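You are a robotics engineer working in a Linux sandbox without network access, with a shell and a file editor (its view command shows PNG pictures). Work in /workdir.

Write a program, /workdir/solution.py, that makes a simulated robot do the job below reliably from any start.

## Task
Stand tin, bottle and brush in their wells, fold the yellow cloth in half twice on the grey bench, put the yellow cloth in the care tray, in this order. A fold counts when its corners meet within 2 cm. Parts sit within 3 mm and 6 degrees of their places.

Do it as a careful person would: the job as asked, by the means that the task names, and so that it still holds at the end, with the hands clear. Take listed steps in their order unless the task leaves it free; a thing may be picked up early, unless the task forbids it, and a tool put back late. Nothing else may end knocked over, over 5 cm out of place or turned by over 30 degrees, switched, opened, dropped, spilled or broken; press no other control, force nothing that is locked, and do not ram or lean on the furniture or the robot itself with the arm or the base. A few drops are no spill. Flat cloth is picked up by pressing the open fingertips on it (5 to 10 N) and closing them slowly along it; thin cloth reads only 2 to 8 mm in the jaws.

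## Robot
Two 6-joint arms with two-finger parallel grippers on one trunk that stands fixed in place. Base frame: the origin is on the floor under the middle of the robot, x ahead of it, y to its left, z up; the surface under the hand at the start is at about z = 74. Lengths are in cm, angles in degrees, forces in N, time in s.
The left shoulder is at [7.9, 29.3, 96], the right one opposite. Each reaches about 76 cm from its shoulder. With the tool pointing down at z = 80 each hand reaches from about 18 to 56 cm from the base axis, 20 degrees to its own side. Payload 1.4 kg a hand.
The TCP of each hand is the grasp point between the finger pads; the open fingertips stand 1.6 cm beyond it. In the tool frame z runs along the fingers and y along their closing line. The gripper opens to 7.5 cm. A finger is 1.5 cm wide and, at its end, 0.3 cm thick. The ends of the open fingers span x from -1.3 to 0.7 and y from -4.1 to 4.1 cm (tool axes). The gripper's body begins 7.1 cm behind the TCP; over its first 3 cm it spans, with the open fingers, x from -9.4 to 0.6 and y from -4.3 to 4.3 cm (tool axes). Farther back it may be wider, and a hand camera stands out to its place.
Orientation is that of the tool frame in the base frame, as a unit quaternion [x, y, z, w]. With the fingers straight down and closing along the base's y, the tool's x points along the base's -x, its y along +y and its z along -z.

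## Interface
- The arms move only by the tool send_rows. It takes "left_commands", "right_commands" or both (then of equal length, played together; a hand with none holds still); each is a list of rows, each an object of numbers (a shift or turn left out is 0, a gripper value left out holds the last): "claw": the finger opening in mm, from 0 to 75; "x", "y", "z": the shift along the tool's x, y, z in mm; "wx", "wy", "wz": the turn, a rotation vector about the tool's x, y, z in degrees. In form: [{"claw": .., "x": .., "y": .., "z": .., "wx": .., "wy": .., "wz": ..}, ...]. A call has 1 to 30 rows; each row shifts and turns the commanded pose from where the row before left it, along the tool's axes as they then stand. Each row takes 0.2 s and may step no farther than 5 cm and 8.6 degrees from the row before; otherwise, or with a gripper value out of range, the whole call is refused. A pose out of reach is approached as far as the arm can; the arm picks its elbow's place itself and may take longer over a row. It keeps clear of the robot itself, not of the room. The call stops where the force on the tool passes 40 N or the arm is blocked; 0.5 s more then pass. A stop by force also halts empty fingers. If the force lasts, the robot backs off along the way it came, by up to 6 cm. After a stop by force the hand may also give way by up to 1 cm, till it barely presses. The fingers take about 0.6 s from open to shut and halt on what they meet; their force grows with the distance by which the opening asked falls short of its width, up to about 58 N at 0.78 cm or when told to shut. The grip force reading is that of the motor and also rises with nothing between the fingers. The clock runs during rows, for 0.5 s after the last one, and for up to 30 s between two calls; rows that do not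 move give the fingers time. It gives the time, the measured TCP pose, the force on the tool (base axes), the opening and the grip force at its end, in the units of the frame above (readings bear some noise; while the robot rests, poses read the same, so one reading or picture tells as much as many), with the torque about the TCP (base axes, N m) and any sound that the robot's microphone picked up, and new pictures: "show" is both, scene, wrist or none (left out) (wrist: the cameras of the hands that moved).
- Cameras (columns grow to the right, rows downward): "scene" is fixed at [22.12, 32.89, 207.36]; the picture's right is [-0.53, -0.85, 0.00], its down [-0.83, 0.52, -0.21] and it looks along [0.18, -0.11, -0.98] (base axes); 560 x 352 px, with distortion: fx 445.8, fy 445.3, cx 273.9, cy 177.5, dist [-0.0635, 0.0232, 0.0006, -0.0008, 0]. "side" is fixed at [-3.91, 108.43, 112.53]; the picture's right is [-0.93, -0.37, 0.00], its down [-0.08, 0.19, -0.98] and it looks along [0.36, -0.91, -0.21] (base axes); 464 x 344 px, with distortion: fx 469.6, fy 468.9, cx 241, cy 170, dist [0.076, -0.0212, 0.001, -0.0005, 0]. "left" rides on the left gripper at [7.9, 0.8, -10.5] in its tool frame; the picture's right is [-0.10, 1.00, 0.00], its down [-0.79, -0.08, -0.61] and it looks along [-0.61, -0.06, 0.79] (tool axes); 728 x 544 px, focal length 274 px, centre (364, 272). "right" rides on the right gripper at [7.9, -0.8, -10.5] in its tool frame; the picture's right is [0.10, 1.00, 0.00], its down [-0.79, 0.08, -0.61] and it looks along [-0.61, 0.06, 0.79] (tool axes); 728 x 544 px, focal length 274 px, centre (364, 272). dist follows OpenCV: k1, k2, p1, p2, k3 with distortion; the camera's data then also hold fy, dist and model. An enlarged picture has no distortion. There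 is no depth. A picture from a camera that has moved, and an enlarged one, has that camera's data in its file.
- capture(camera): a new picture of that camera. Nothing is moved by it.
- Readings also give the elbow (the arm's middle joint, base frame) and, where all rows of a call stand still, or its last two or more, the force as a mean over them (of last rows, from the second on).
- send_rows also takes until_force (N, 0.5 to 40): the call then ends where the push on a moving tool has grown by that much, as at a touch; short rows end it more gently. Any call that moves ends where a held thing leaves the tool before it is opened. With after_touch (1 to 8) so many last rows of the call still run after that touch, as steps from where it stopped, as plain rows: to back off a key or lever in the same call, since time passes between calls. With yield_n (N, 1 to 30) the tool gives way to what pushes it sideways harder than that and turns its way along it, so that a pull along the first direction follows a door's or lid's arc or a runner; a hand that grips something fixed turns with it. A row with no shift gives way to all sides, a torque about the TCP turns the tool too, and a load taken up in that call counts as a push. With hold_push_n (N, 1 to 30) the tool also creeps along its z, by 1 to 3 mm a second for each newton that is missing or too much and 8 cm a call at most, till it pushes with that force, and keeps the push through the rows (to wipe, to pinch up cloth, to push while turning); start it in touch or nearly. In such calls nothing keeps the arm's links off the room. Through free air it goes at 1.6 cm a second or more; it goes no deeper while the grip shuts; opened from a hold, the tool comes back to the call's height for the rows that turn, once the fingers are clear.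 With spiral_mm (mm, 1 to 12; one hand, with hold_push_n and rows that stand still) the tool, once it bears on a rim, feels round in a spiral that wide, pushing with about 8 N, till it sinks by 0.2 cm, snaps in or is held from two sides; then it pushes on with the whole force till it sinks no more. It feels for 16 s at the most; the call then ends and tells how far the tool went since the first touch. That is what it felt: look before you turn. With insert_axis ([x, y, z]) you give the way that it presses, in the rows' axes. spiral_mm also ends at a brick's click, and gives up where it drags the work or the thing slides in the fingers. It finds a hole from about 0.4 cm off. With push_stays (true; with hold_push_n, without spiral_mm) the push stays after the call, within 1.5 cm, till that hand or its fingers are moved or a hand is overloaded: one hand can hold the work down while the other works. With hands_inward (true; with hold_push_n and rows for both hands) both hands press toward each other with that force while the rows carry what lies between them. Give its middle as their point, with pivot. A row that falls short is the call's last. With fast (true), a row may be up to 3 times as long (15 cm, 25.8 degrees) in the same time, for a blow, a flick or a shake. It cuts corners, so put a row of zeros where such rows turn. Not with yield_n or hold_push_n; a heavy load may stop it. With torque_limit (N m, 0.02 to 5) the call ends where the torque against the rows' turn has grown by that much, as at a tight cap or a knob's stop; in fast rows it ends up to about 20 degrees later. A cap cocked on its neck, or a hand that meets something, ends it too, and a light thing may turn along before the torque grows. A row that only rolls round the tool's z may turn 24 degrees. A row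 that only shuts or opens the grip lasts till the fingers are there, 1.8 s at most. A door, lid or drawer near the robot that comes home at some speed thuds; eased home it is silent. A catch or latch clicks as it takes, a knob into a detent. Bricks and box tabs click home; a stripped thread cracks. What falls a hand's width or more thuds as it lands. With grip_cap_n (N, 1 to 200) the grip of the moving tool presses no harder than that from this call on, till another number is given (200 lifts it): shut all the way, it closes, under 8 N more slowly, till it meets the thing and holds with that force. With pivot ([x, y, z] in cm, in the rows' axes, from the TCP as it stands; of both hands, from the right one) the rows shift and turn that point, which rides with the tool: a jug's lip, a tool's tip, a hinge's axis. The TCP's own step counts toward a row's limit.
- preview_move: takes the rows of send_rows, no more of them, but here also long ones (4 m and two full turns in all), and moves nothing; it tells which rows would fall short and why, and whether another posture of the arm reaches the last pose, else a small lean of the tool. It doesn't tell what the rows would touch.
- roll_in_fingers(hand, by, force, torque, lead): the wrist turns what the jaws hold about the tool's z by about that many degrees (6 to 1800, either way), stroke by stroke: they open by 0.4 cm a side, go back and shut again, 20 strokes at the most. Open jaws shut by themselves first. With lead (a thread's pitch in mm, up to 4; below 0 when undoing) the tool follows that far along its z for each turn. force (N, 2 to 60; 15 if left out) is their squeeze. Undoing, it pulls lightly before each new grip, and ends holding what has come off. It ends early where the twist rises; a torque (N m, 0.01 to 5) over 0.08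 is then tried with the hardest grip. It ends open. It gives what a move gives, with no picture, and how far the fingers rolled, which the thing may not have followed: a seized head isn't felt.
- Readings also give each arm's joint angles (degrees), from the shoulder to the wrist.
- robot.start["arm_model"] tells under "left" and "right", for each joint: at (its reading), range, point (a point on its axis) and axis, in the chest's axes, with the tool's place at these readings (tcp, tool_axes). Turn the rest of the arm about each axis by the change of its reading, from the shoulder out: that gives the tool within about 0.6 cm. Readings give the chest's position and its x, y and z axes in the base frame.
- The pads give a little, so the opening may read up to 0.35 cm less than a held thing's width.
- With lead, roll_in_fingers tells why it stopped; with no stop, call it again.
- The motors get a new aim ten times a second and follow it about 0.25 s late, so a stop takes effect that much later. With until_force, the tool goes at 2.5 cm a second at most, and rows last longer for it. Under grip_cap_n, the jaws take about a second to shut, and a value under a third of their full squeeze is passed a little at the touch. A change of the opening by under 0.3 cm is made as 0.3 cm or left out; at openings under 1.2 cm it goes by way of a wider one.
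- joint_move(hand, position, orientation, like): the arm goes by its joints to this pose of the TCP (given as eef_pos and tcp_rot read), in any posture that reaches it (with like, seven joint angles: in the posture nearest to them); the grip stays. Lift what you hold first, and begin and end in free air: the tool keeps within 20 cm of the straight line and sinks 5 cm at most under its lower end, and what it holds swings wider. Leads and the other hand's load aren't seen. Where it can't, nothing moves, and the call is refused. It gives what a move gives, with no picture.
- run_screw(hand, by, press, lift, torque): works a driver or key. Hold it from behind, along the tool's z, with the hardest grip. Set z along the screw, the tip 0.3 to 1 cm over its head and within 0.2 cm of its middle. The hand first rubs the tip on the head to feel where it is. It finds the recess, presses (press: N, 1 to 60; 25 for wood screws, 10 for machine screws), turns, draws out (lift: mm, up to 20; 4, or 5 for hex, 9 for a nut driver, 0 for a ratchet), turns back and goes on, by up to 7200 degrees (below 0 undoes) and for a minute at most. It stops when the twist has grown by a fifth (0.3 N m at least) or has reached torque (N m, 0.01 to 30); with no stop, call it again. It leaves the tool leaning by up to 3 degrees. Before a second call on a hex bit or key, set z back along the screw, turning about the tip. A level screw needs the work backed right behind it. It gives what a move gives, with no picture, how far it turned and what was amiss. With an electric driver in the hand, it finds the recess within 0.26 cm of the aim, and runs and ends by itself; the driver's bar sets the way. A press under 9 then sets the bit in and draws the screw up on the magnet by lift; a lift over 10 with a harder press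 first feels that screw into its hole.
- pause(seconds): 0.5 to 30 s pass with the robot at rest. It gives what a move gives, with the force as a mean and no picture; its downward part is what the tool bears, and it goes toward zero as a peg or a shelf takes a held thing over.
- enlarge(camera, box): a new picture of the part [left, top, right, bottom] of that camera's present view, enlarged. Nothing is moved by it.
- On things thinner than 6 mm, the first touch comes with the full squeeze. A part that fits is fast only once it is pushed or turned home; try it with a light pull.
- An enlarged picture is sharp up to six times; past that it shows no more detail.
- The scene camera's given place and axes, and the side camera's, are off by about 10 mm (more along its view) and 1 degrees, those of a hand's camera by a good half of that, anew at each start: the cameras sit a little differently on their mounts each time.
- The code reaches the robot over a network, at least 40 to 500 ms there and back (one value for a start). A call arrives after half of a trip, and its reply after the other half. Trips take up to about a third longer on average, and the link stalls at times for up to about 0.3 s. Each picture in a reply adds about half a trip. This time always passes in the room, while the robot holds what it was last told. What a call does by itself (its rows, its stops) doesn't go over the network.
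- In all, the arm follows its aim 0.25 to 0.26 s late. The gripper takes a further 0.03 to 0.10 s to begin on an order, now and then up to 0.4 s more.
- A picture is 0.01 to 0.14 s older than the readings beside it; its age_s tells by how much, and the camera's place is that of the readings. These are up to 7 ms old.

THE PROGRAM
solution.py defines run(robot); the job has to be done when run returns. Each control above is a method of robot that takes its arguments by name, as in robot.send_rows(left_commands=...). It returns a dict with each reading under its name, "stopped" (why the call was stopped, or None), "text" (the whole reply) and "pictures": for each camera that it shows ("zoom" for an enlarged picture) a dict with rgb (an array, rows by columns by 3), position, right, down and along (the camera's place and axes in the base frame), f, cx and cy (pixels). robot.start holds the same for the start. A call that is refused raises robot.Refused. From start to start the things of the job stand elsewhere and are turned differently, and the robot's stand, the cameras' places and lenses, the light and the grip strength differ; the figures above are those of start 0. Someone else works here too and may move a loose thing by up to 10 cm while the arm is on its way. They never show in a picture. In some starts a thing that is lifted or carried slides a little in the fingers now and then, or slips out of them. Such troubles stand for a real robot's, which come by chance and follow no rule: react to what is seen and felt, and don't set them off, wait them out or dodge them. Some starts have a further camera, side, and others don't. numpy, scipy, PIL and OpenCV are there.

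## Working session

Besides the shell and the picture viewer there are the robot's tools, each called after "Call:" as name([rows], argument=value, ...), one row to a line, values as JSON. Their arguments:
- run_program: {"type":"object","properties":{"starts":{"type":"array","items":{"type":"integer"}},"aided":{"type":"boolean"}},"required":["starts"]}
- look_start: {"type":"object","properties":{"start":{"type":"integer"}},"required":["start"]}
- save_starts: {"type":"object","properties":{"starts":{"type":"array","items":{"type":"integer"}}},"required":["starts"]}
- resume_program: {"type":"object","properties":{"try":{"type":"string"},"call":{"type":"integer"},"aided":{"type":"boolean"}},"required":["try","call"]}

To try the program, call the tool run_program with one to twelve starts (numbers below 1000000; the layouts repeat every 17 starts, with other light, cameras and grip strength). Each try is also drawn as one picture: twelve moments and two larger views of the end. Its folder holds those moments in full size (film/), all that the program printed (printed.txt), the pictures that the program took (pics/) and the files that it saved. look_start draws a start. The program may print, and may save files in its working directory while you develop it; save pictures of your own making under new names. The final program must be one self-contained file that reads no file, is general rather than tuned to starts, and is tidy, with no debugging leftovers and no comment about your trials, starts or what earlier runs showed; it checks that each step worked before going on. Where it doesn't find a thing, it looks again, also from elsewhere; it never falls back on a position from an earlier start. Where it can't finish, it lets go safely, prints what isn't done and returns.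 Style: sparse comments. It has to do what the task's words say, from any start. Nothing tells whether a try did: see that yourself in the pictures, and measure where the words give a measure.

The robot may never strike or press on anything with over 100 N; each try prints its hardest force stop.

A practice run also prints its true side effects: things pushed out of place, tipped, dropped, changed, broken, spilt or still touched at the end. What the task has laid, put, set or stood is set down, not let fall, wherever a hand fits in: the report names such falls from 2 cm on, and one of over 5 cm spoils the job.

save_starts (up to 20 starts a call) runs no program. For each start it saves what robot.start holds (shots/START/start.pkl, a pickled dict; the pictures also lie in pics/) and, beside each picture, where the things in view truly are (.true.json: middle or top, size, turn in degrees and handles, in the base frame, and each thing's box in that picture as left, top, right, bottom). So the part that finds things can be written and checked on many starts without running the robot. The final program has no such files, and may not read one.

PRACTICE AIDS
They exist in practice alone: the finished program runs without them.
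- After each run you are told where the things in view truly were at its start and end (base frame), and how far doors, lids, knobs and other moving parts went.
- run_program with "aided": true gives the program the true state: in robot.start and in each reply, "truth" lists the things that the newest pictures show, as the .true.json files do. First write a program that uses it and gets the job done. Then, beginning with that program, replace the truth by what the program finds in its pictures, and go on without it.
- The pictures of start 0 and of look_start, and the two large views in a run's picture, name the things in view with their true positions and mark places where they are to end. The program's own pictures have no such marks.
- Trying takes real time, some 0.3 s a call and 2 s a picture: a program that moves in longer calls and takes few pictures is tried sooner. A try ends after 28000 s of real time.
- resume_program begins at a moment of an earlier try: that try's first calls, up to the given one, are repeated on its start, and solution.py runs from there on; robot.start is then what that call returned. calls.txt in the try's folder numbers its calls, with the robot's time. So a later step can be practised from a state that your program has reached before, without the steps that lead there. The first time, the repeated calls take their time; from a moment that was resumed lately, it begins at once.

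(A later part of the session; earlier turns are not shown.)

```bash
cd /workdir && cat src/a_geometry.py src/b_pictures.py src/c_tray.py
```

```text
"""Stands tin, bottle and brush in their wells, folds the cloth twice and lays it in the tray.

Lengths are in cm and angles in degrees. Poses are 4x4 matrices in a frame in which the bench is
level at BENCH. The cameras and the arms are calibrated against the tray while the program runs.
"""
import cv2
import numpy as np
from scipy.ndimage import map_coordinates
from scipy.optimize import least_squares
from scipy.spatial.transform import Rotation

BENCH = 74.0
UP = np.array([0.0, 0.0, 1.0])


class Unfinished(Exception):
    """A step could not be done."""


# ---------------------------------------------------------------- geometry

def turn(vector):
    return cv2.Rodrigues(np.radians(np.asarray(vector, float)))[0]


def turn_vector(matrix):
    return Rotation.from_matrix(matrix).as_rotvec(degrees=True)


def frame(rotation=np.eye(3), place=(0, 0, 0)):
    pose = np.eye(4)
    pose[:3, :3], pose[:3, 3] = rotation, place
    return pose


def inverse(pose):
    return frame(pose[:3, :3].T, -pose[:3, :3].T @ pose[:3, 3])


def apply(pose, points):
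    return np.asarray(points, float) @ pose[:3, :3].T + pose[:3, 3]


def about(pivot, change):
    """A turn by change[:3] about the pivot, then a shift by change[3:]."""
    rotation = turn(change[:3])
    return frame(rotation, pivot - rotation @ pivot + change[3:])


def change_of(pivot, pose):
    return np.r_[turn_vector(pose[:3, :3]), apply(pose, pivot) - pivot]


def shifted(pose, shift):
    return frame(place=shift) @ pose


def between(first, second, share):
    rotation = first[:3, :3] @ turn(share * turn_vector(first[:3, :3].T @ second[:3, :3]))
    return frame(rotation, first[:3, 3] + share * (second[:3, 3] - first[:3, 3]))


def flat(x, y, yaw=0.0, z=BENCH):
    return frame(turn([0, 0, yaw]), [x, y, z])


def pointing(place, yaw, lean=0.0):
    """A tool pose with the fingers down, leaning forward about their closing line."""
    return frame(turn([0, 0, yaw]) @ turn([0, -lean, 0]) @ np.diag([-1.0, 1.0, -1.0]), place)


def bearing(vector):
    return float(np.degrees(np.arctan2(vector[1], vector[0])))


def heading(angle):
    return np.array([np.cos(np.radians(angle)), np.sin(np.radians(angle))])


def wrap(angle, period=360.0):
    return (angle + period / 2) % period - period / 2


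def norm(vector):
    return float(np.linalg.norm(vector))


def unit(vectors):
    vectors = np.asarray(vectors, float)
    return vectors / np.maximum(np.linalg.norm(vectors, axis=-1, keepdims=True), 1e-9)


def nearest_rotation(matrix):
    left, _, right = np.linalg.svd(matrix)
    return left @ right


# ---------------------------------------------------------------- pictures

class View:
    """An undistorted picture, its colours scaled so that the bench is white, and its camera's pose."""

    def __init__(self, picture, pose):
        rgb = cv2.GaussianBlur(np.asarray(picture["rgb"], np.float32), (0, 0), 0.8)
        self.rgb = rgb / self.white(rgb)
        self.focal, self.centre = picture["f"], np.array([picture["cx"], picture["cy"]])
        self.size = np.array(rgb.shape[1::-1])
        self.pose = pose
        self.hidden = np.zeros(rgb.shape[:2], np.uint8)

    @staticmethod
    def white(rgb):
        pixels = rgb[::4, ::4].reshape(-1, 3)
        pale = pixels[pixels.min(1) > 0.68 * pixels.max(1)]
        if len(pale) < 50:
            return np.float32(np.percentile(pixels, 90))
        level = pale.mean(1)
        return np.median(pale[level >= 0.7 * np.percentile(level, 97)], 0)

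    def pixels(self, points, pose=None):
        """Where points lie in the picture; with a pose they are given in that frame."""
        to_camera = inverse(self.pose) if pose is None else inverse(self.pose) @ pose
        local = apply(to_camera, points)
        return local[..., :2] / np.maximum(local[..., 2:], 0.5) * self.focal + self.centre

    def on_level(self, pixels, z):
        pixels = np.asarray(pixels, float)
        rays = np.concatenate([(pixels - self.centre) / self.focal, np.ones(pixels.shape[:-1] + (1,))], -1)
        rays = rays @ self.pose[:3, :3].T
        return self.pose[:3, 3] + rays * (z - self.pose[2, 3]) / rays[..., 2:]

    def shows(self, pixels):
        inside = ((pixels > 1) & (pixels < self.size - 2)).all(-1)
        index = np.clip(np.rint(pixels), 0, self.size - 1).astype(int)
        return inside & (self.hidden[index[..., 1], index[..., 0]] == 0)

    def colours(self, pixels):
        where = [pixels[..., 1], pixels[..., 0]]
        return np.stack([map_coordinates(self.rgb[..., k], where, order=1, mode="nearest") for k in range(3)], -1)

    def hide(self, points, pose):
        corners = np.clip(self.pixels(points, pose), -4000, 4000).astype(np.int32)
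        cv2.fillConvexPoly(self.hidden, cv2.convexHull(corners), 1)


class Plan:
    """A view redrawn as seen from above; rows run along x and columns along y."""

    def __init__(self, view, low, high, z=BENCH, cell=0.2):
        self.low, self.cell = np.array(low, float), cell
        x, y = np.meshgrid(np.arange(low[0], high[0], cell), np.arange(low[1], high[1], cell), indexing="ij")
        self.places = np.stack([x, y], -1)
        pixels = view.pixels(np.stack([x, y, np.full_like(x, z)], -1))
        self.rgb, self.seen = view.colours(pixels), view.shows(pixels)

    def place(self, row, column):
        return self.low + self.cell * np.stack([row, column], -1)


def is_brown(rgb):
    red, green, blue = np.moveaxis(rgb, -1, 0)
    return (red > 1.17 * green) & (blue > 0.62 * green) & (green < 0.75)


def is_green(rgb):
    red, green, _ = np.moveaxis(rgb, -1, 0)
    return (green > 1.2 * red) & (green < 0.8)


def is_yellow(rgb):
    red, green, blue = np.moveaxis(rgb, -1, 0)
    return (blue < 0.62 * green) & (red > 0.95 * green) & (red < 1.42 * green) & (green > 0.25)


def edges(points, along, outward, contrast):
    """Rows of edge points: place, direction, outward side, and how the colour rises outward."""
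    parts = np.broadcast_arrays(*(np.asarray(a, float) for a in (points, along, outward, contrast)))
    return np.concatenate(parts, -1)


def find_edges(view, pose, model, reach):
    """Looks across each model edge for the nearest strong step in colour."""
    points, along, outward, contrast = np.split(model, 4, axis=1)
    pixels = view.pixels(points, pose)
    normal = unit(view.pixels(points + 0.01 * along, pose) - pixels)[:, ::-1] * [1, -1]
    normal *= np.sign(((view.pixels(points + 0.01 * outward, pose) - pixels) * normal).sum(1))[:, None]
    steps = np.arange(-reach - 0.5, reach + 0.6, 0.5)
    line = pixels[:, None] + normal[:, None] * steps[None, :, None]
    slope = np.gradient(view.colours(line), axis=1) * 2
    signed = np.einsum("nsc,nc->ns", slope, contrast)
    strength = np.where(contrast.any(1)[:, None], signed, np.linalg.norm(slope, axis=2) / 2)
    peak = (strength[:, 1:-1] >= strength[:, :-2]) & (strength[:, 1:-1] >= strength[:, 2:])
    merit = np.where(peak & view.shows(line)[:, 1:-1], strength[:, 1:-1], 0) / (1 + (steps[1:-1] / reach) ** 2)
    rows, best = np.arange(len(points)), merit.argmax(1) + 1
    before, top, after = (strength[rows, best + k] for k in (-1, 0, 1))
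    offset = steps[best] + np.clip(0.25 * (before - after) / np.minimum(before - 2 * top + after, -1e-9), -0.5, 0.5)
    seen = view.shows(pixels)
    return pixels + normal * offset[:, None], normal, seen & (merit.max(1) > 0) & (top > 0.015), seen


class Fit:
    """A model's pose, refined until its edges lie on those of the picture."""

    def __init__(self, view, guess, model_from, doubt, reaches, pivot=np.zeros(3)):
        """model_from(eye) gives the edges seen from that place in the model's frame. doubt is the
        guess's uncertainty, as a turn about the pivot and a shift, both in the model's frame."""
        change, prior = np.zeros(6), np.diag(1 / np.asarray(doubt, float) ** 2)
        for reach in reaches:
            pose = guess @ about(pivot, change)
            model = model_from(apply(inverse(pose), view.pose[:3, 3]))
            found, normal, usable, seen = find_edges(view, pose, model, reach)
            points, found, normal = model[usable, :3], found[usable], normal[usable]

            def misses(values):
                return ((view.pixels(points, guess @ about(pivot, values)) - found) * normal).sum(1)

            for scale in (reach / 2, reach / 3, reach / 4, reach / 5):
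                miss = misses(change)
                slopes = np.array([(misses(change + 1e-3 * axis) - miss) / 1e-3 for axis in np.eye(6)]).T
                weight = 1 / (1 + (miss / scale) ** 2) ** 2 / max(scale, 1.0) ** 2
                self.information = slopes.T @ (slopes * weight[:, None])
                change = change - np.linalg.solve(self.information + prior, slopes.T @ (miss * weight) + prior @ change)
        self.pose, self.change = guess @ about(pivot, change), change
        self.hits = int((np.abs(misses(change)) < 0.35 * reaches[-1]).sum())
        self.share = self.hits / max(int(seen.sum()), 1)


def circle(radius, count, middle=(0, 0)):
    normals = heading(np.arange(count) * 360 / count).T
    return normals * radius + middle, normals


def rectangle(half, spacing, middle=(0, 0)):
    points, normals = [], []
    for axis in (0, 1):
        run = np.linspace(-1, 1, int(2 * half[1 - axis] / spacing) + 2)[1:-1] * half[1 - axis]
        for sign in (-1, 1):
            normal = sign * np.eye(2)[axis]
            points.append(normal * half[axis] + run[:, None] * np.eye(2)[1 - axis] + middle)
            normals.append(np.tile(normal, (len(run), 1)))
    return np.concatenate(points), np.concatenate(normals)


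def level_edges(shape, z, contrast):
    points, normals = shape
    zero = np.zeros(len(points))
    return edges(np.c_[points, zero + z], np.c_[-normals[:, 1], normals[:, 0], zero], np.c_[normals, zero], contrast)


def faces(shape, eye):
    return ((eye[:2] - shape[0]) * shape[1]).sum(1) > 0


def wall_outline(shape, foot, top, eye, contrast):
    """An upright wall's outline: its foot where it faces the eye, else its top."""
    return level_edges(shape, np.where(faces(shape, eye), foot, top), contrast)


# ---------------------------------------------------------------- the tray

TRAY_HALF, TRAY_TOP, TRAY_FLOOR, WELL_WALL = (10.5, 18.0), 2.4, 0.6, 0.49
TIN_WELL, BOTTLE_WELL, BRUSH_WELL, CLOTH_BAY = (5.73, -10.53), (-4.0, -14.03), (-4.0, -7.41), (0.0, 7.2)
TO_BROWN, TO_PALE = (1.0, -1.0, 0.0), (-0.25, 0.35, 0.35)


def tray_edges(eye):
    model = [wall_outline(rectangle(TRAY_HALF, 0.8), 0, TRAY_TOP, eye, TO_PALE)]
    for outside in (0, 1):
        wall = outside * WELL_WALL
        for (points, normals), top in ((circle(2.89 + wall, 40, TIN_WELL), 1.33),
                                       (circle(1.68 + wall, 28, BOTTLE_WELL), 1.5),
                                       (rectangle((4.62 + wall, 1.72 + wall), 0.6, BRUSH_WELL), 1.3)):
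            model.append(wall_outline((points, normals * (2 * outside - 1)), TRAY_FLOOR, top, eye, TO_BROWN))
    return np.concatenate(model)


def tray_pattern():
    """Points on and around the tray, with the weights of brown and of green at each."""
    grid = np.mgrid[-12.5:12.6:1.0, -20.5:20.6:1.0].reshape(2, -1).T
    inside = (np.abs(grid) < TRAY_HALF).all(1)
    rims = np.concatenate([circle(3.15, 20, TIN_WELL)[0], circle(1.95, 12, BOTTLE_WELL)[0],
                           rectangle((4.85, 1.95), 1.0, BRUSH_WELL)[0]])
    points = np.r_[np.c_[grid, np.full(len(grid), 1.5)], np.c_[rims, np.full(len(rims), 1.3)]]
    return (points, np.r_[np.where(inside, 1.0, -3.0), np.zeros(len(rims))],
            np.r_[np.zeros(len(grid)), np.full(len(rims), 2.0)])


def tray_merit(view):
    """A function that tells how well a pose of the tray suits the colours in the view."""
    points, brown_weight, green_weight = tray_pattern()
    brown, green = is_brown(view.rgb), is_green(view.rgb)

    def merit(pose):
        pixels = view.pixels(points, pose)
        seen = view.shows(pixels)
        column, row = np.rint(pixels[seen]).astype(int).T
        return brown_weight[seen] @ brown[row, column] + green_weight[seen] @ green[row, column]

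    return merit


def align_tray(view, guess, pivot, doubt):
    """A rough pose of the tray, by a narrowing search around the guess."""
    merit, best = tray_merit(view), np.zeros(6)
    scatter = np.random.default_rng(0).normal(size=(5, 400, 6)) * doubt
    for scale, changes in zip((1.0, 0.6, 0.35, 0.2, 0.12), scatter):
        best = max(best + scale * np.r_[np.zeros((1, 6)), changes],
                   key=lambda change: merit(guess @ about(pivot, change)) - 2 * norm(change / doubt) ** 2)
    return guess @ about(pivot, best)


def search_tray(view):
    """The tray's rough pose, from a view of the whole bench."""
    plan = Plan(view, (15, -65), (85, 45), BENCH + 1.5, 0.5)
    brown = (is_brown(plan.rgb) & plan.seen).astype(np.float32)
    grid = np.moveaxis(np.mgrid[-24:24.1:0.5, -24:24.1:0.5], 0, -1)
    poses = []
    for yaw in range(-90, 90, 3):
        beyond = (np.abs(grid @ turn([0, 0, yaw])[:2, :2]) - TRAY_HALF).max(-1)
        pattern = np.where(beyond < 0, 1, np.where(beyond < 2.5, -2, 0)).astype(np.float32)
        match = cv2.filter2D(brown, -1, pattern, borderType=cv2.BORDER_CONSTANT)
        place = plan.place(*np.unravel_index(match.argmax(), match.shape))
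        poses += [flat(*place, yaw), flat(*place, yaw + 180)]
    return max(poses, key=tray_merit(view))
```

```bash
cd /workdir && cat src/d_arm.py src/e_rig.py src/f_cloth.py
```

```text
# ---------------------------------------------------------------- the arms

FINGERTIP = np.array([0.1, 0.0, 1.6])
FINGER_BACK = np.array([[0.65, 0.31, 1.3], [0.64, 0.74, -1.1], [0.65, 2.355, -5.0]])
FINGER_FRONT = np.array([[-0.74, 0, 1.3], [-1.98, 0, -0.2], [-3.12, 0, -2.2], [-4.03, 0, -3.6]])
FINGER_END = np.array([[0.64, 0.1, 1.6], [0.64, 0.2, 1.6]])
MOUNT_DOUBT = np.array([0.5, 0.5, 0.5, 0.35, 0.35, 0.9])


def finger_edges(opening):
    model = []
    for side in (-1, 1):
        mirror = np.array([1, side, 1])
        for line, outward, count in ((FINGER_BACK, (0, 1, 0), 9), (FINGER_FRONT, (0, -1, 0), 4), (FINGER_END, UP, 4)):
            line = (line + [0, opening / 2, 0]) * mirror
            for start, end in zip(line, line[1:]):
                points = np.linspace(start, end, count + 2)[1:-1]
                model.append(edges(points, unit(end - start), outward * mirror, (0.15, 0.15, 0.15)))
    return np.concatenate(model)


def hand_blocks(opening):
    """Convex pieces that cover the gripper, in the tool's frame."""
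    blocks = [np.array([[x, y, z] for x in (-9.5, 0.9) for y in (-6.3, 6.3) for z in (-5.4, -14)])]
    tip = [[0.85, -0.15, 1.8], [0.85, 0.5, 1.8], [-0.8, -0.15, 1.8], [-0.8, 0.5, 1.8]]
    waist = [[0.85, -0.15, -1.1], [0.85, 0.95, -1.1], [-2.8, -0.15, -1.1], [-2.8, 0.95, -1.1]]
    root = [[0.85, -0.15, -6.0], [0.85, 3.0, -6.0], [-6.2, -0.15, -6.0], [-6.2, 3.0, -6.0]]
    for piece in (tip + waist, waist + root):
        blocks += [(np.array(piece) + [0, opening / 2, 0]) * [1, side, 1] for side in (-1, 1)]
    return blocks


class Arm:
    """One arm's geometry, and how its true pose differs from the pose that it reads."""

    # Joint offsets, the base's turn and shift, and the camera's turn and shift on its mount.
    USUAL = np.r_[np.zeros(6), 0.1, -0.7, 0.1, 0, 0, -0.2, np.zeros(6)]
    DOUBT = np.r_[0.5, 0.6, 0.6, 4.0, 2.0, 3.0, 0.25, 0.6, 1.5, 3.0, 3.0, 0.6]
    PLAY = np.array([0.15, 0.15, 0.15, 0.2, 0.2, 0.2])
    SAG = np.array([0, 0, 0, 0.07, 0.1, 0])
    # How far each joint stays behind its aim by friction.
    LAG = np.array([0.15, 1.1, 0.65, 0.55, 0.65, 0.5])

    def __init__(self, name, start):
        self.name, self.side = name, 1.0 if name == "left" else -1.0
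        self.foot = np.array(start["arm_model"][name]["point"][0]) + start["chest position"]
        self.shoulder_height = start["arm_model"][name]["point"][1][2] + start["chest position"][2]
        self.update(start)
        self.restart(self.read)
        self.mount = inverse(self.read) @ stated_pose(start["pictures"][name])
        self.errors = self.USUAL.copy()
        self.mount_guess, self.mount_weight = np.zeros(6), np.diag(1 / MOUNT_DOUBT)
        self.sightings = []

    def update(self, reply):
        self.read = frame(Rotation.from_quat(reply[self.name + "_tcp_rot"]).as_matrix(), reply[self.name + "_eef_pos"])
        self.opening = reply[self.name + "_grip_width"]
        self.force = np.array(reply[self.name + "_ft_force"])
        self.torque = np.array(reply[self.name + "_ft_torque"])

    def restart(self, read):
        """Takes the robot's aim to be this pose. The goal is where the reading is meant to be."""
        self.aim, self.goal, self.lead = read, read, np.zeros(6)

    def joints(self, pose):
        """The six joints' angles, axes and places for a tool pose as read."""
        wrist, along = apply(pose, [-4.43, 0, -16.6]), pose[:3, 2]
        swing = bearing(wrist - self.foot)
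        ahead, across = np.r_[heading(swing), 0], np.r_[heading(swing + 90), 0]
        nose = unit(np.cross(along, across))
        knuckle = wrist + 7.4 * np.cross(nose, across)
        shoulder = np.r_[self.foot[:2] + 2.0 * ahead[:2], self.shoulder_height]
        out, up = (knuckle - shoulder) @ ahead, knuckle[2] - shoulder[2]
        bend = np.arccos(np.clip((out ** 2 + up ** 2 - 26.4 ** 2 - 25.22 ** 2) / (2 * 26.4 * 25.22), -1, 1))
        lift = np.arctan2(out, up) - np.arctan2(25.22 * np.sin(bend), 26.4 + 25.22 * np.cos(bend))
        elbow = shoulder + 26.4 * (np.sin(lift) * ahead + np.cos(lift) * UP)
        pitch = np.arctan2(-nose[2], nose @ ahead) + np.pi - lift - bend
        roll = np.arctan2(-pose[:3, 0] @ np.cross(nose, along), -pose[:3, 0] @ nose)
        angles = np.degrees([np.radians(swing), lift, bend, pitch, np.arcsin(along @ across), roll])
        angles += [0, 0, 13.76, -13.76, 0, 0]
        return angles, [UP, across, across, across, nose, -along], [self.foot, shoulder, elbow, knuckle, wrist, wrist]

    def angles(self, pose):
        return self.joints(pose)[0]

    def turned(self, pose, angles, sag=np.zeros(6)):
        """The pose after the joints have turned by these angles, and given way to the hand's weight."""
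        _, axes, places = self.joints(pose)
        weight, total = apply(pose, [-4.2, 0, -12.5]), np.eye(4)
        for axis, place, angle, give in zip(axes, places, angles, sag):
            lever = weight - place
            total = total @ about(place, np.r_[axis * (angle + give * (lever[0] * axis[1] - lever[1] * axis[0])), 0, 0, 0])
        return total @ pose

    def as_true(self, read, errors):
        return about(self.foot, errors[6:12]) @ self.turned(read, errors[:6], self.SAG)

    @property
    def pose(self):
        return self.as_true(self.read, self.errors)

    @property
    def camera_on_tool(self):
        return self.mount @ about(np.zeros(3), self.errors[12:])

    def as_read(self, pose):
        read = pose
        for _ in range(3):
            read = read @ inverse(self.as_true(read, self.errors)) @ pose
        return frame(nearest_rotation(read[:3, :3]), read[:3, 3])

    def reaches(self, pose, margin=1.0):
        swing, lift, bend, pitch, yaw, roll = self.angles(self.as_read(pose))
        return (22 + 14 * margin < bend < 174 - 6 * margin and abs(pitch) < 87 - 5 * margin
                and abs(roll) < 116 - 8 * margin and abs(yaw) < 60 and lift > -40 and abs(swing) < 100)

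    def aim_for(self, pose):
        """The aim that brings the tool on to this true pose, each joint being led against its friction."""
        read = self.as_read(pose)
        self.lead = np.clip(self.lead + 4 * (self.angles(read) - self.angles(self.goal)), -self.LAG, self.LAG)
        self.goal = read
        return self.turned(read, self.lead)

    def corrected_aim(self):
        """The aim that takes out what each joint still misses of the goal."""
        miss = self.angles(self.goal) - self.angles(self.read)
        way = np.sign(miss)
        lead = way * np.clip(way * (self.lead + miss), 0.6 * self.LAG, self.LAG + 1.0)
        self.lead = np.where(np.abs(miss) > 0.1, lead, self.lead)
        return self.turned(self.goal, self.lead)

    def miss(self):
        """How far the tool is from its goal, in cm and in degrees."""
        change = change_of(self.read[:3, 3], self.goal @ inverse(self.read))
        return norm(change[3:]), norm(change[:3])

    def row_to(self, aim):
        step = inverse(self.aim) @ aim
        share = min(1.0, 4.9 / max(norm(step[:3, 3]), 1e-9), 8.5 / max(norm(turn_vector(step[:3, :3])), 1e-9))
        step = between(np.eye(4), step, share)
        self.aim = self.aim @ step
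        values = np.r_[10 * step[:3, 3], turn_vector(step[:3, :3])]
        return dict(zip(("x", "y", "z", "wx", "wy", "wz"), values.round(4).tolist()))

    def arc_to(self, pose):
        """The path to a pose along which all joints turn evenly."""
        angles = self.angles(self.as_read(pose)) - self.angles(self.goal)
        return [self.as_true(self.turned(self.goal, share * angles), self.errors) for share in (0.2, 0.4, 0.6, 0.8)] + [pose]

    def toward(self, place):
        return bearing(np.asarray(place)[:2] - self.foot[:2])

    def fit_fingers(self, view, opening):
        """Finds the camera's place on its mount from the outline of the fingers."""
        view.pose = np.eye(4)
        model, pivot = finger_edges(opening), self.mount[:3, 3]
        fits = []
        for x, y, z in np.mgrid[-0.5:0.6:0.5, -0.5:0.6:0.5, -1.4:1.5:1.4].reshape(3, -1).T:
            guess = inverse(self.mount @ frame(place=[x, y, z]))
            fits.append(Fit(view, guess, lambda eye: model, [0.6] * 3 + [1.0] * 3, (14, 9, 6, 4, 3, 3), pivot))
        best = max(fits, key=lambda fit: fit.hits)
        if best.share < 0.6:
            return False
        self.mount_guess = change_of(np.zeros(3), inverse(self.mount) @ inverse(best.pose))
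        self.mount_weight = np.diag(1 / np.array([0.2, 0.3, 0.3, 0.06, 0.06, 0.08]))
        self.calibrate()
        return True

    def add_sighting(self, read, camera, fit, guess, pivot):
        """Notes where a fit of the tray puts the camera at this reading."""
        _, axes, places = self.joints(read)
        to_tray = inverse(guess)
        play = np.array([change_of(pivot, to_tray @ about(place, np.r_[axis * angle, 0, 0, 0]) @ guess)
                         for axis, place, angle in zip(axes, places, self.PLAY)])
        spread = np.linalg.inv(fit.information + 1e-3 * np.eye(6)) + play.T @ play + 0.03 ** 2 * np.eye(6)
        self.sightings.append((read, camera, guess, pivot, np.linalg.cholesky(np.linalg.inv(spread)).T))
        self.calibrate()

    def calibrate(self):
        def misses(errors):
            on_tool = self.mount @ about(np.zeros(3), errors[12:])
            out = [(errors - self.USUAL)[:12] / self.DOUBT, self.mount_weight @ (errors[12:] - self.mount_guess)]
            for read, camera, tray, pivot, weight in self.sightings[:6] + self.sightings[6:][-6:]:
                expected = self.as_true(read, errors) @ on_tool
                out.append(weight @ change_of(pivot, inverse(tray) @ expected @ inverse(camera) @ tray))
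            return np.concatenate(out)

        self.errors = least_squares(misses, self.errors, loss="soft_l1", f_scale=2.5, max_nfev=4).x


def stated_pose(picture):
    axes = np.array([picture["right"], picture["down"], picture["along"]], float).T
    return frame(nearest_rotation(axes), picture["position"])


# ---------------------------------------------------------------- moving and looking

class Rig:
    """The robot, moved along paths of true poses."""

    def __init__(self, robot):
        self.robot = robot
        self.arms = self.left, self.right = Arm("left", robot.start), Arm("right", robot.start)
        self.tray = self.overhead = None

    def note(self, reply):
        for arm in self.arms:
            arm.update(reply)

    def play(self, aims, openings=None, **options):
        """Sends the arms through their aims and openings, row by row. Returns why it stopped, or None."""
        for first in range(0, len(next(iter(aims.values()))), 30):
            commands = {}
            for arm, poses in aims.items():
                rows = [arm.row_to(pose) for pose in poses[first:first + 30]]
                for row, opening in zip(rows, (openings or {}).get(arm, [])[first:]):
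                    row["claw"] = round(10 * float(opening), 2)
                commands[arm.name + "_commands"] = rows
            reply = self.robot.send_rows(**commands, **options)
            self.note(reply)
            if reply["stopped"]:
                for arm in aims:
                    arm.restart(arm.read)
                return reply["stopped"]
        return None

    def move(self, paths, step=3.0, rest=3, opening=None, **options):
        """Moves the arms in step along straight lines through their lists of poses."""
        aims = {arm: [] for arm in paths}
        last = {arm: arm.as_true(arm.goal, arm.errors) for arm in paths}
        for poses in zip(*paths.values()):
            changes = [inverse(last[arm]) @ pose for arm, pose in zip(paths, poses)]
            count = max(max(norm(c[:3, 3]) / step, norm(turn_vector(c[:3, :3])) / 6.5) for c in changes)
            for arm, pose in zip(paths, poses):
                shares = np.linspace(0, 1, int(count) + 2)[1:]
                aims[arm] += [arm.aim_for(between(last[arm], pose, share)) for share in shares]
                last[arm] = pose
        aims = {arm: poses + poses[-1:] * rest for arm, poses in aims.items()}
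        return self.play(aims, None if opening is None else {arm: [opening] for arm in paths}, **options)

    def settle(self, arms, near=0.15, level=0.35, tries=4):
        """Brings the tools to their goals, to so many cm and degrees."""
        for _ in range(tries):
            off = [arm for arm in arms if (np.array(arm.miss()) > (near, level)).any()]
            if not off or self.play({arm: [arm.corrected_aim()] * 3 for arm in off}):
                break

    def grip(self, arms, openings, **options):
        """Sets the fingers to these openings, one after the other."""
        return self.play({arm: [arm.aim] * len(openings) for arm in arms}, {arm: openings for arm in arms}, **options)

    def jump(self, arm, pose):
        """Goes through free air by the joints, which also makes the robot's aim known."""
        read = arm.as_read(pose)
        swing, lift, bend, pitch, yaw, roll = arm.angles(read)
        like = [-arm.side * swing, lift, 0.0, bend, pitch, 90 + arm.side * yaw, arm.side * roll]
        try:
            self.note(self.robot.joint_move(hand=arm.name, position=read[:3, 3].tolist(), like=[float(a) for a in like],
                                            orientation=Rotation.from_matrix(read[:3, :3]).as_quat().tolist()))
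        except self.robot.Refused:
            self.move({arm: arm.arc_to(pose)}, step=4.0)
            return
        arm.restart(read)
        self.play({arm: [read] * 2})

    def look(self, arm):
        view = View(self.robot.capture(camera=arm.name)["pictures"][arm.name], arm.pose @ arm.camera_on_tool)
        for block in hand_blocks(arm.opening):
            view.hide(block, arm.pose)
        return view

    def overview(self, middle, half):
        """An enlarged view, from the scene camera, of the bench around a place."""
        picture, pose = self.overhead
        whole = View(picture, pose)
        around = whole.pixels(middle + half * np.c_[heading(np.arange(0, 360, 30)).T, np.zeros(12)])
        box = np.r_[np.clip(around.min(0), 0, whole.size - 20), np.clip(around.max(0), 20, whole.size)]
        return View(self.robot.enlarge(camera="scene", box=[int(v) for v in box])["pictures"]["zoom"], pose)

    def sight_tray(self, arm, view):
        """Calibrates the arm on the tray in this view, and corrects the view's pose."""
        eye = apply(inverse(self.tray), view.pose[:3, 3])
        doubt = np.array([4.0, 4.0, 4.0, 2.5, 2.5, 1.2]) / (1 + len(arm.sightings[:5]))
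        guess = self.tray if len(arm.sightings) > 4 else align_tray(view, self.tray, eye, doubt)
        fit = Fit(view, guess, tray_edges, [2, 2, 2, 1, 1, 1], (12, 8, 5, 3, 3), eye)
        if fit.hits < 120 or fit.share < 0.45:
            return False
        view.pose = self.tray @ inverse(fit.pose) @ view.pose
        arm.add_sighting(arm.read, view.pose, fit, self.tray, eye)
        return True


def within_reach(arm, place, yaw, lean, roll=0.0):
    """The pose nearest to this one that the arm reaches, by leaning more or else staying short."""
    inward = unit(np.r_[arm.foot[:2] - place[:2], 0])
    for short in np.arange(0, 40, 2.0):
        for extra in np.arange(0, max(36 - lean, 1), 5.0):
            pose = pointing(place + short * inward, yaw, lean + extra) @ frame(turn([roll, 0, 0]))
            if arm.reaches(pose):
                return pose
    raise Unfinished("no pose within the %s arm's reach" % arm.name)


def park(rig, arm):
    swing = 70 if arm is rig.left else -35
    pose = pointing(np.r_[arm.foot[:2] + 23 * heading(swing), BENCH + 22], swing, 10)
    if norm(arm.pose[:3, 3] - pose[:3, 3]) > 4:
        rig.jump(arm, pose)


def locate_tray(rig):
    for attempt in range(3):
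        picture = rig.robot.capture(camera="scene")["pictures"]["scene"]
        matrix = np.array([[picture["f"], 0, picture["cx"]], [0, picture.get("fy", picture["f"]), picture["cy"]], [0, 0, 1]])
        square = np.array([matrix[0], [0, picture["f"], picture["cy"]], matrix[2]])
        straight = cv2.undistort(np.asarray(picture["rgb"]), matrix, np.array(picture.get("dist", np.zeros(5))), None, square)
        view = View(dict(picture, rgb=straight), stated_pose(picture))
        fit = Fit(view, search_tray(view), tray_edges, [1, 1, 3, 1, 1, 1], (5, 4, 3, 2, 2))
        if fit.share > 0.3:
            rig.tray = flat(*fit.pose[:2, 3], bearing(fit.pose[:3, 0]))
            rig.overhead = picture, rig.tray @ inverse(fit.pose) @ view.pose
            return
        for arm in rig.arms:
            park(rig, arm)
    raise Unfinished("the tray was not found")


# Poses for calibration: the tool's place from the tray's middle, its yaw, lean and roll.
SURVEY = {
    "right": [(-8, -5, 20, 10, 25, 0), (-5, -12, 15, 65, 15, 8), (4, -6, 15, 5, 25, -8), (-6, 4, 15, -35, 20, 0),
              (-12, -8, 14, 15, 35, 0), (0, -6, 14, -10, 0, 0), (-4, -6, 17, 40, 30, -6), (-8, -2, 15, -15, 20, 8)],
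    "left": [(-6, 8, 20, -55, 30, 0), (-12, 10, 14, -30, 35, 8), (2, 12, 14, -100, 25, -8), (-14, -2, 15, 0, 25, 0),
             (-2, 22, 12, -85, 30, 0), (-12, 16, 11, -10, 5, 0), (-6, 10, 16, -70, 30, 6), (-10, 6, 14, -20, 25, -6)],
}


def survey(rig, arm):
    """Calibrates an arm from pictures of the tray and of its own fingers."""
    brightest = None
    for x, y, height, yaw, lean, roll in SURVEY[arm.name]:
        rig.jump(arm, within_reach(arm, rig.tray[:3, 3] + [x, y, height], yaw, lean, roll))
        view = rig.look(arm)
        rig.sight_tray(arm, view)
        brightest = view.rgb if brightest is None else np.maximum(brightest, view.rgb)
        if len(arm.sightings) == 6:
            break
    if len(arm.sightings) < 4:
        raise Unfinished("the %s arm could not be calibrated" % arm.name)
    view.rgb, view.hidden = brightest, np.zeros_like(view.hidden)
    arm.fit_fingers(view, arm.opening)


# ---------------------------------------------------------------- seeing the cloth

def cloth_patches(view):
    """The outlines of the yellow patches on the bench, largest first, without their hidden parts."""
    mask = (is_yellow(view.rgb) & (view.hidden == 0)).astype(np.uint8)
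    contours = cv2.findContours(cv2.morphologyEx(mask, cv2.MORPH_OPEN, np.ones((3, 3), np.uint8)),
                                cv2.RETR_EXTERNAL, cv2.CHAIN_APPROX_NONE)[0]
    blocked = cv2.dilate(np.pad(view.hidden[1:-1, 1:-1], 1, constant_values=1), np.ones((5, 5), np.uint8))
    patches = []
    for pixels in (contour[:, 0] for contour in contours if len(contour) > 40):
        points = view.on_level(pixels, BENCH + 0.15)
        ahead = apply(inverse(view.pose), points)[:, 2] > 0
        if ahead.all() and (np.abs(np.median(points, 0)[:2] - (50, 8)) < (36, 48)).all():
            area = cv2.contourArea(points[:, :2].astype(np.float32))
            patches.append((area, points[blocked[pixels[:, 1], pixels[:, 0]] == 0] * [1, 1, 0] + BENCH * UP))
    return [points for area, points in sorted(patches, key=lambda patch: -patch[0]) if area > 2]


def cloth_outline(view):
    points = np.concatenate(cloth_patches(view) + [np.zeros((0, 3))])
    return points[np.unique(np.rint(points / 0.15), axis=0, return_index=True)[1]]


def fit_side(outline, start, end, width):
    """The straight part of an outline near a line, as a point and a direction, or None."""
    middle, along = (start + end) / 2, unit(end - start)
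    across = np.cross(UP, along)
    run, off = (outline - middle) @ along, (outline - middle) @ across
    near = (np.abs(run) < norm(end - start) / 2) & (np.abs(off) < width)
    run, off = run[near], off[near]
    if len(run) < 12:
        return None
    slopes, offsets = np.mgrid[-0.3:0.31:0.02, -width:width:0.1].reshape(2, -1)
    votes = np.maximum(1 - ((off - slopes[:, None] * run - offsets[:, None]) / 0.35) ** 2, 0).sum(1)
    best = (votes * (1 - np.abs(slopes))).argmax()
    close = np.abs(off - slopes[best] * run - offsets[best]) < 0.4
    if close.sum() < 12 or np.ptp(run[close]) < 2:
        return None
    slope, offset = np.polyfit(run[close], off[close], 1)
    return middle + offset * across, unit(along + slope * across)


def crossing(first, second):
    (point, along), (other, way) = first, second
    return point + along * np.cross(other - point, way)[2] / np.cross(along, way)[2]


def fit_corner(outline, corner, ways, width=2.5, reach=8.0):
    """The outline's corner near this one, whose sides leave it in these two directions, or None."""
    for width in (width, 1.0):
        sides = [fit_side(outline, corner + 0.5 * way, corner + reach * way, width) for way in ways]
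        if any(side is None for side in sides):
            return None
        corner, ways = crossing(*sides), [way for _, way in sides]
    return corner


def cloth_corners(outline):
    """The corners of a four-sided outline: near left, near right, far right, far left."""
    box = cv2.boxPoints(cv2.minAreaRect(outline[:, :2].astype(np.float32))).astype(float)
    box = np.c_[box, np.full(4, BENCH)][np.argsort([(bearing(corner - box.mean(0)) - 90) % 360 for corner in box])]
    sides = [fit_side(outline, start, end, 2.0) or (start, unit(end - start))
             for start, end in zip(box, np.roll(box, -1, 0))]
    return np.array([crossing(sides[k - 1], sides[k]) for k in range(4)])


def find_cloth(rig, middle, half):
    for arm in rig.arms:
        park(rig, arm)
    for middle, half in ((middle, half), (np.array([50, 10, BENCH]), 55)):
        patches = cloth_patches(rig.overview(middle, half))
        if patches:
            return cloth_corners(patches[0])
    raise Unfinished("the cloth was not found")
```

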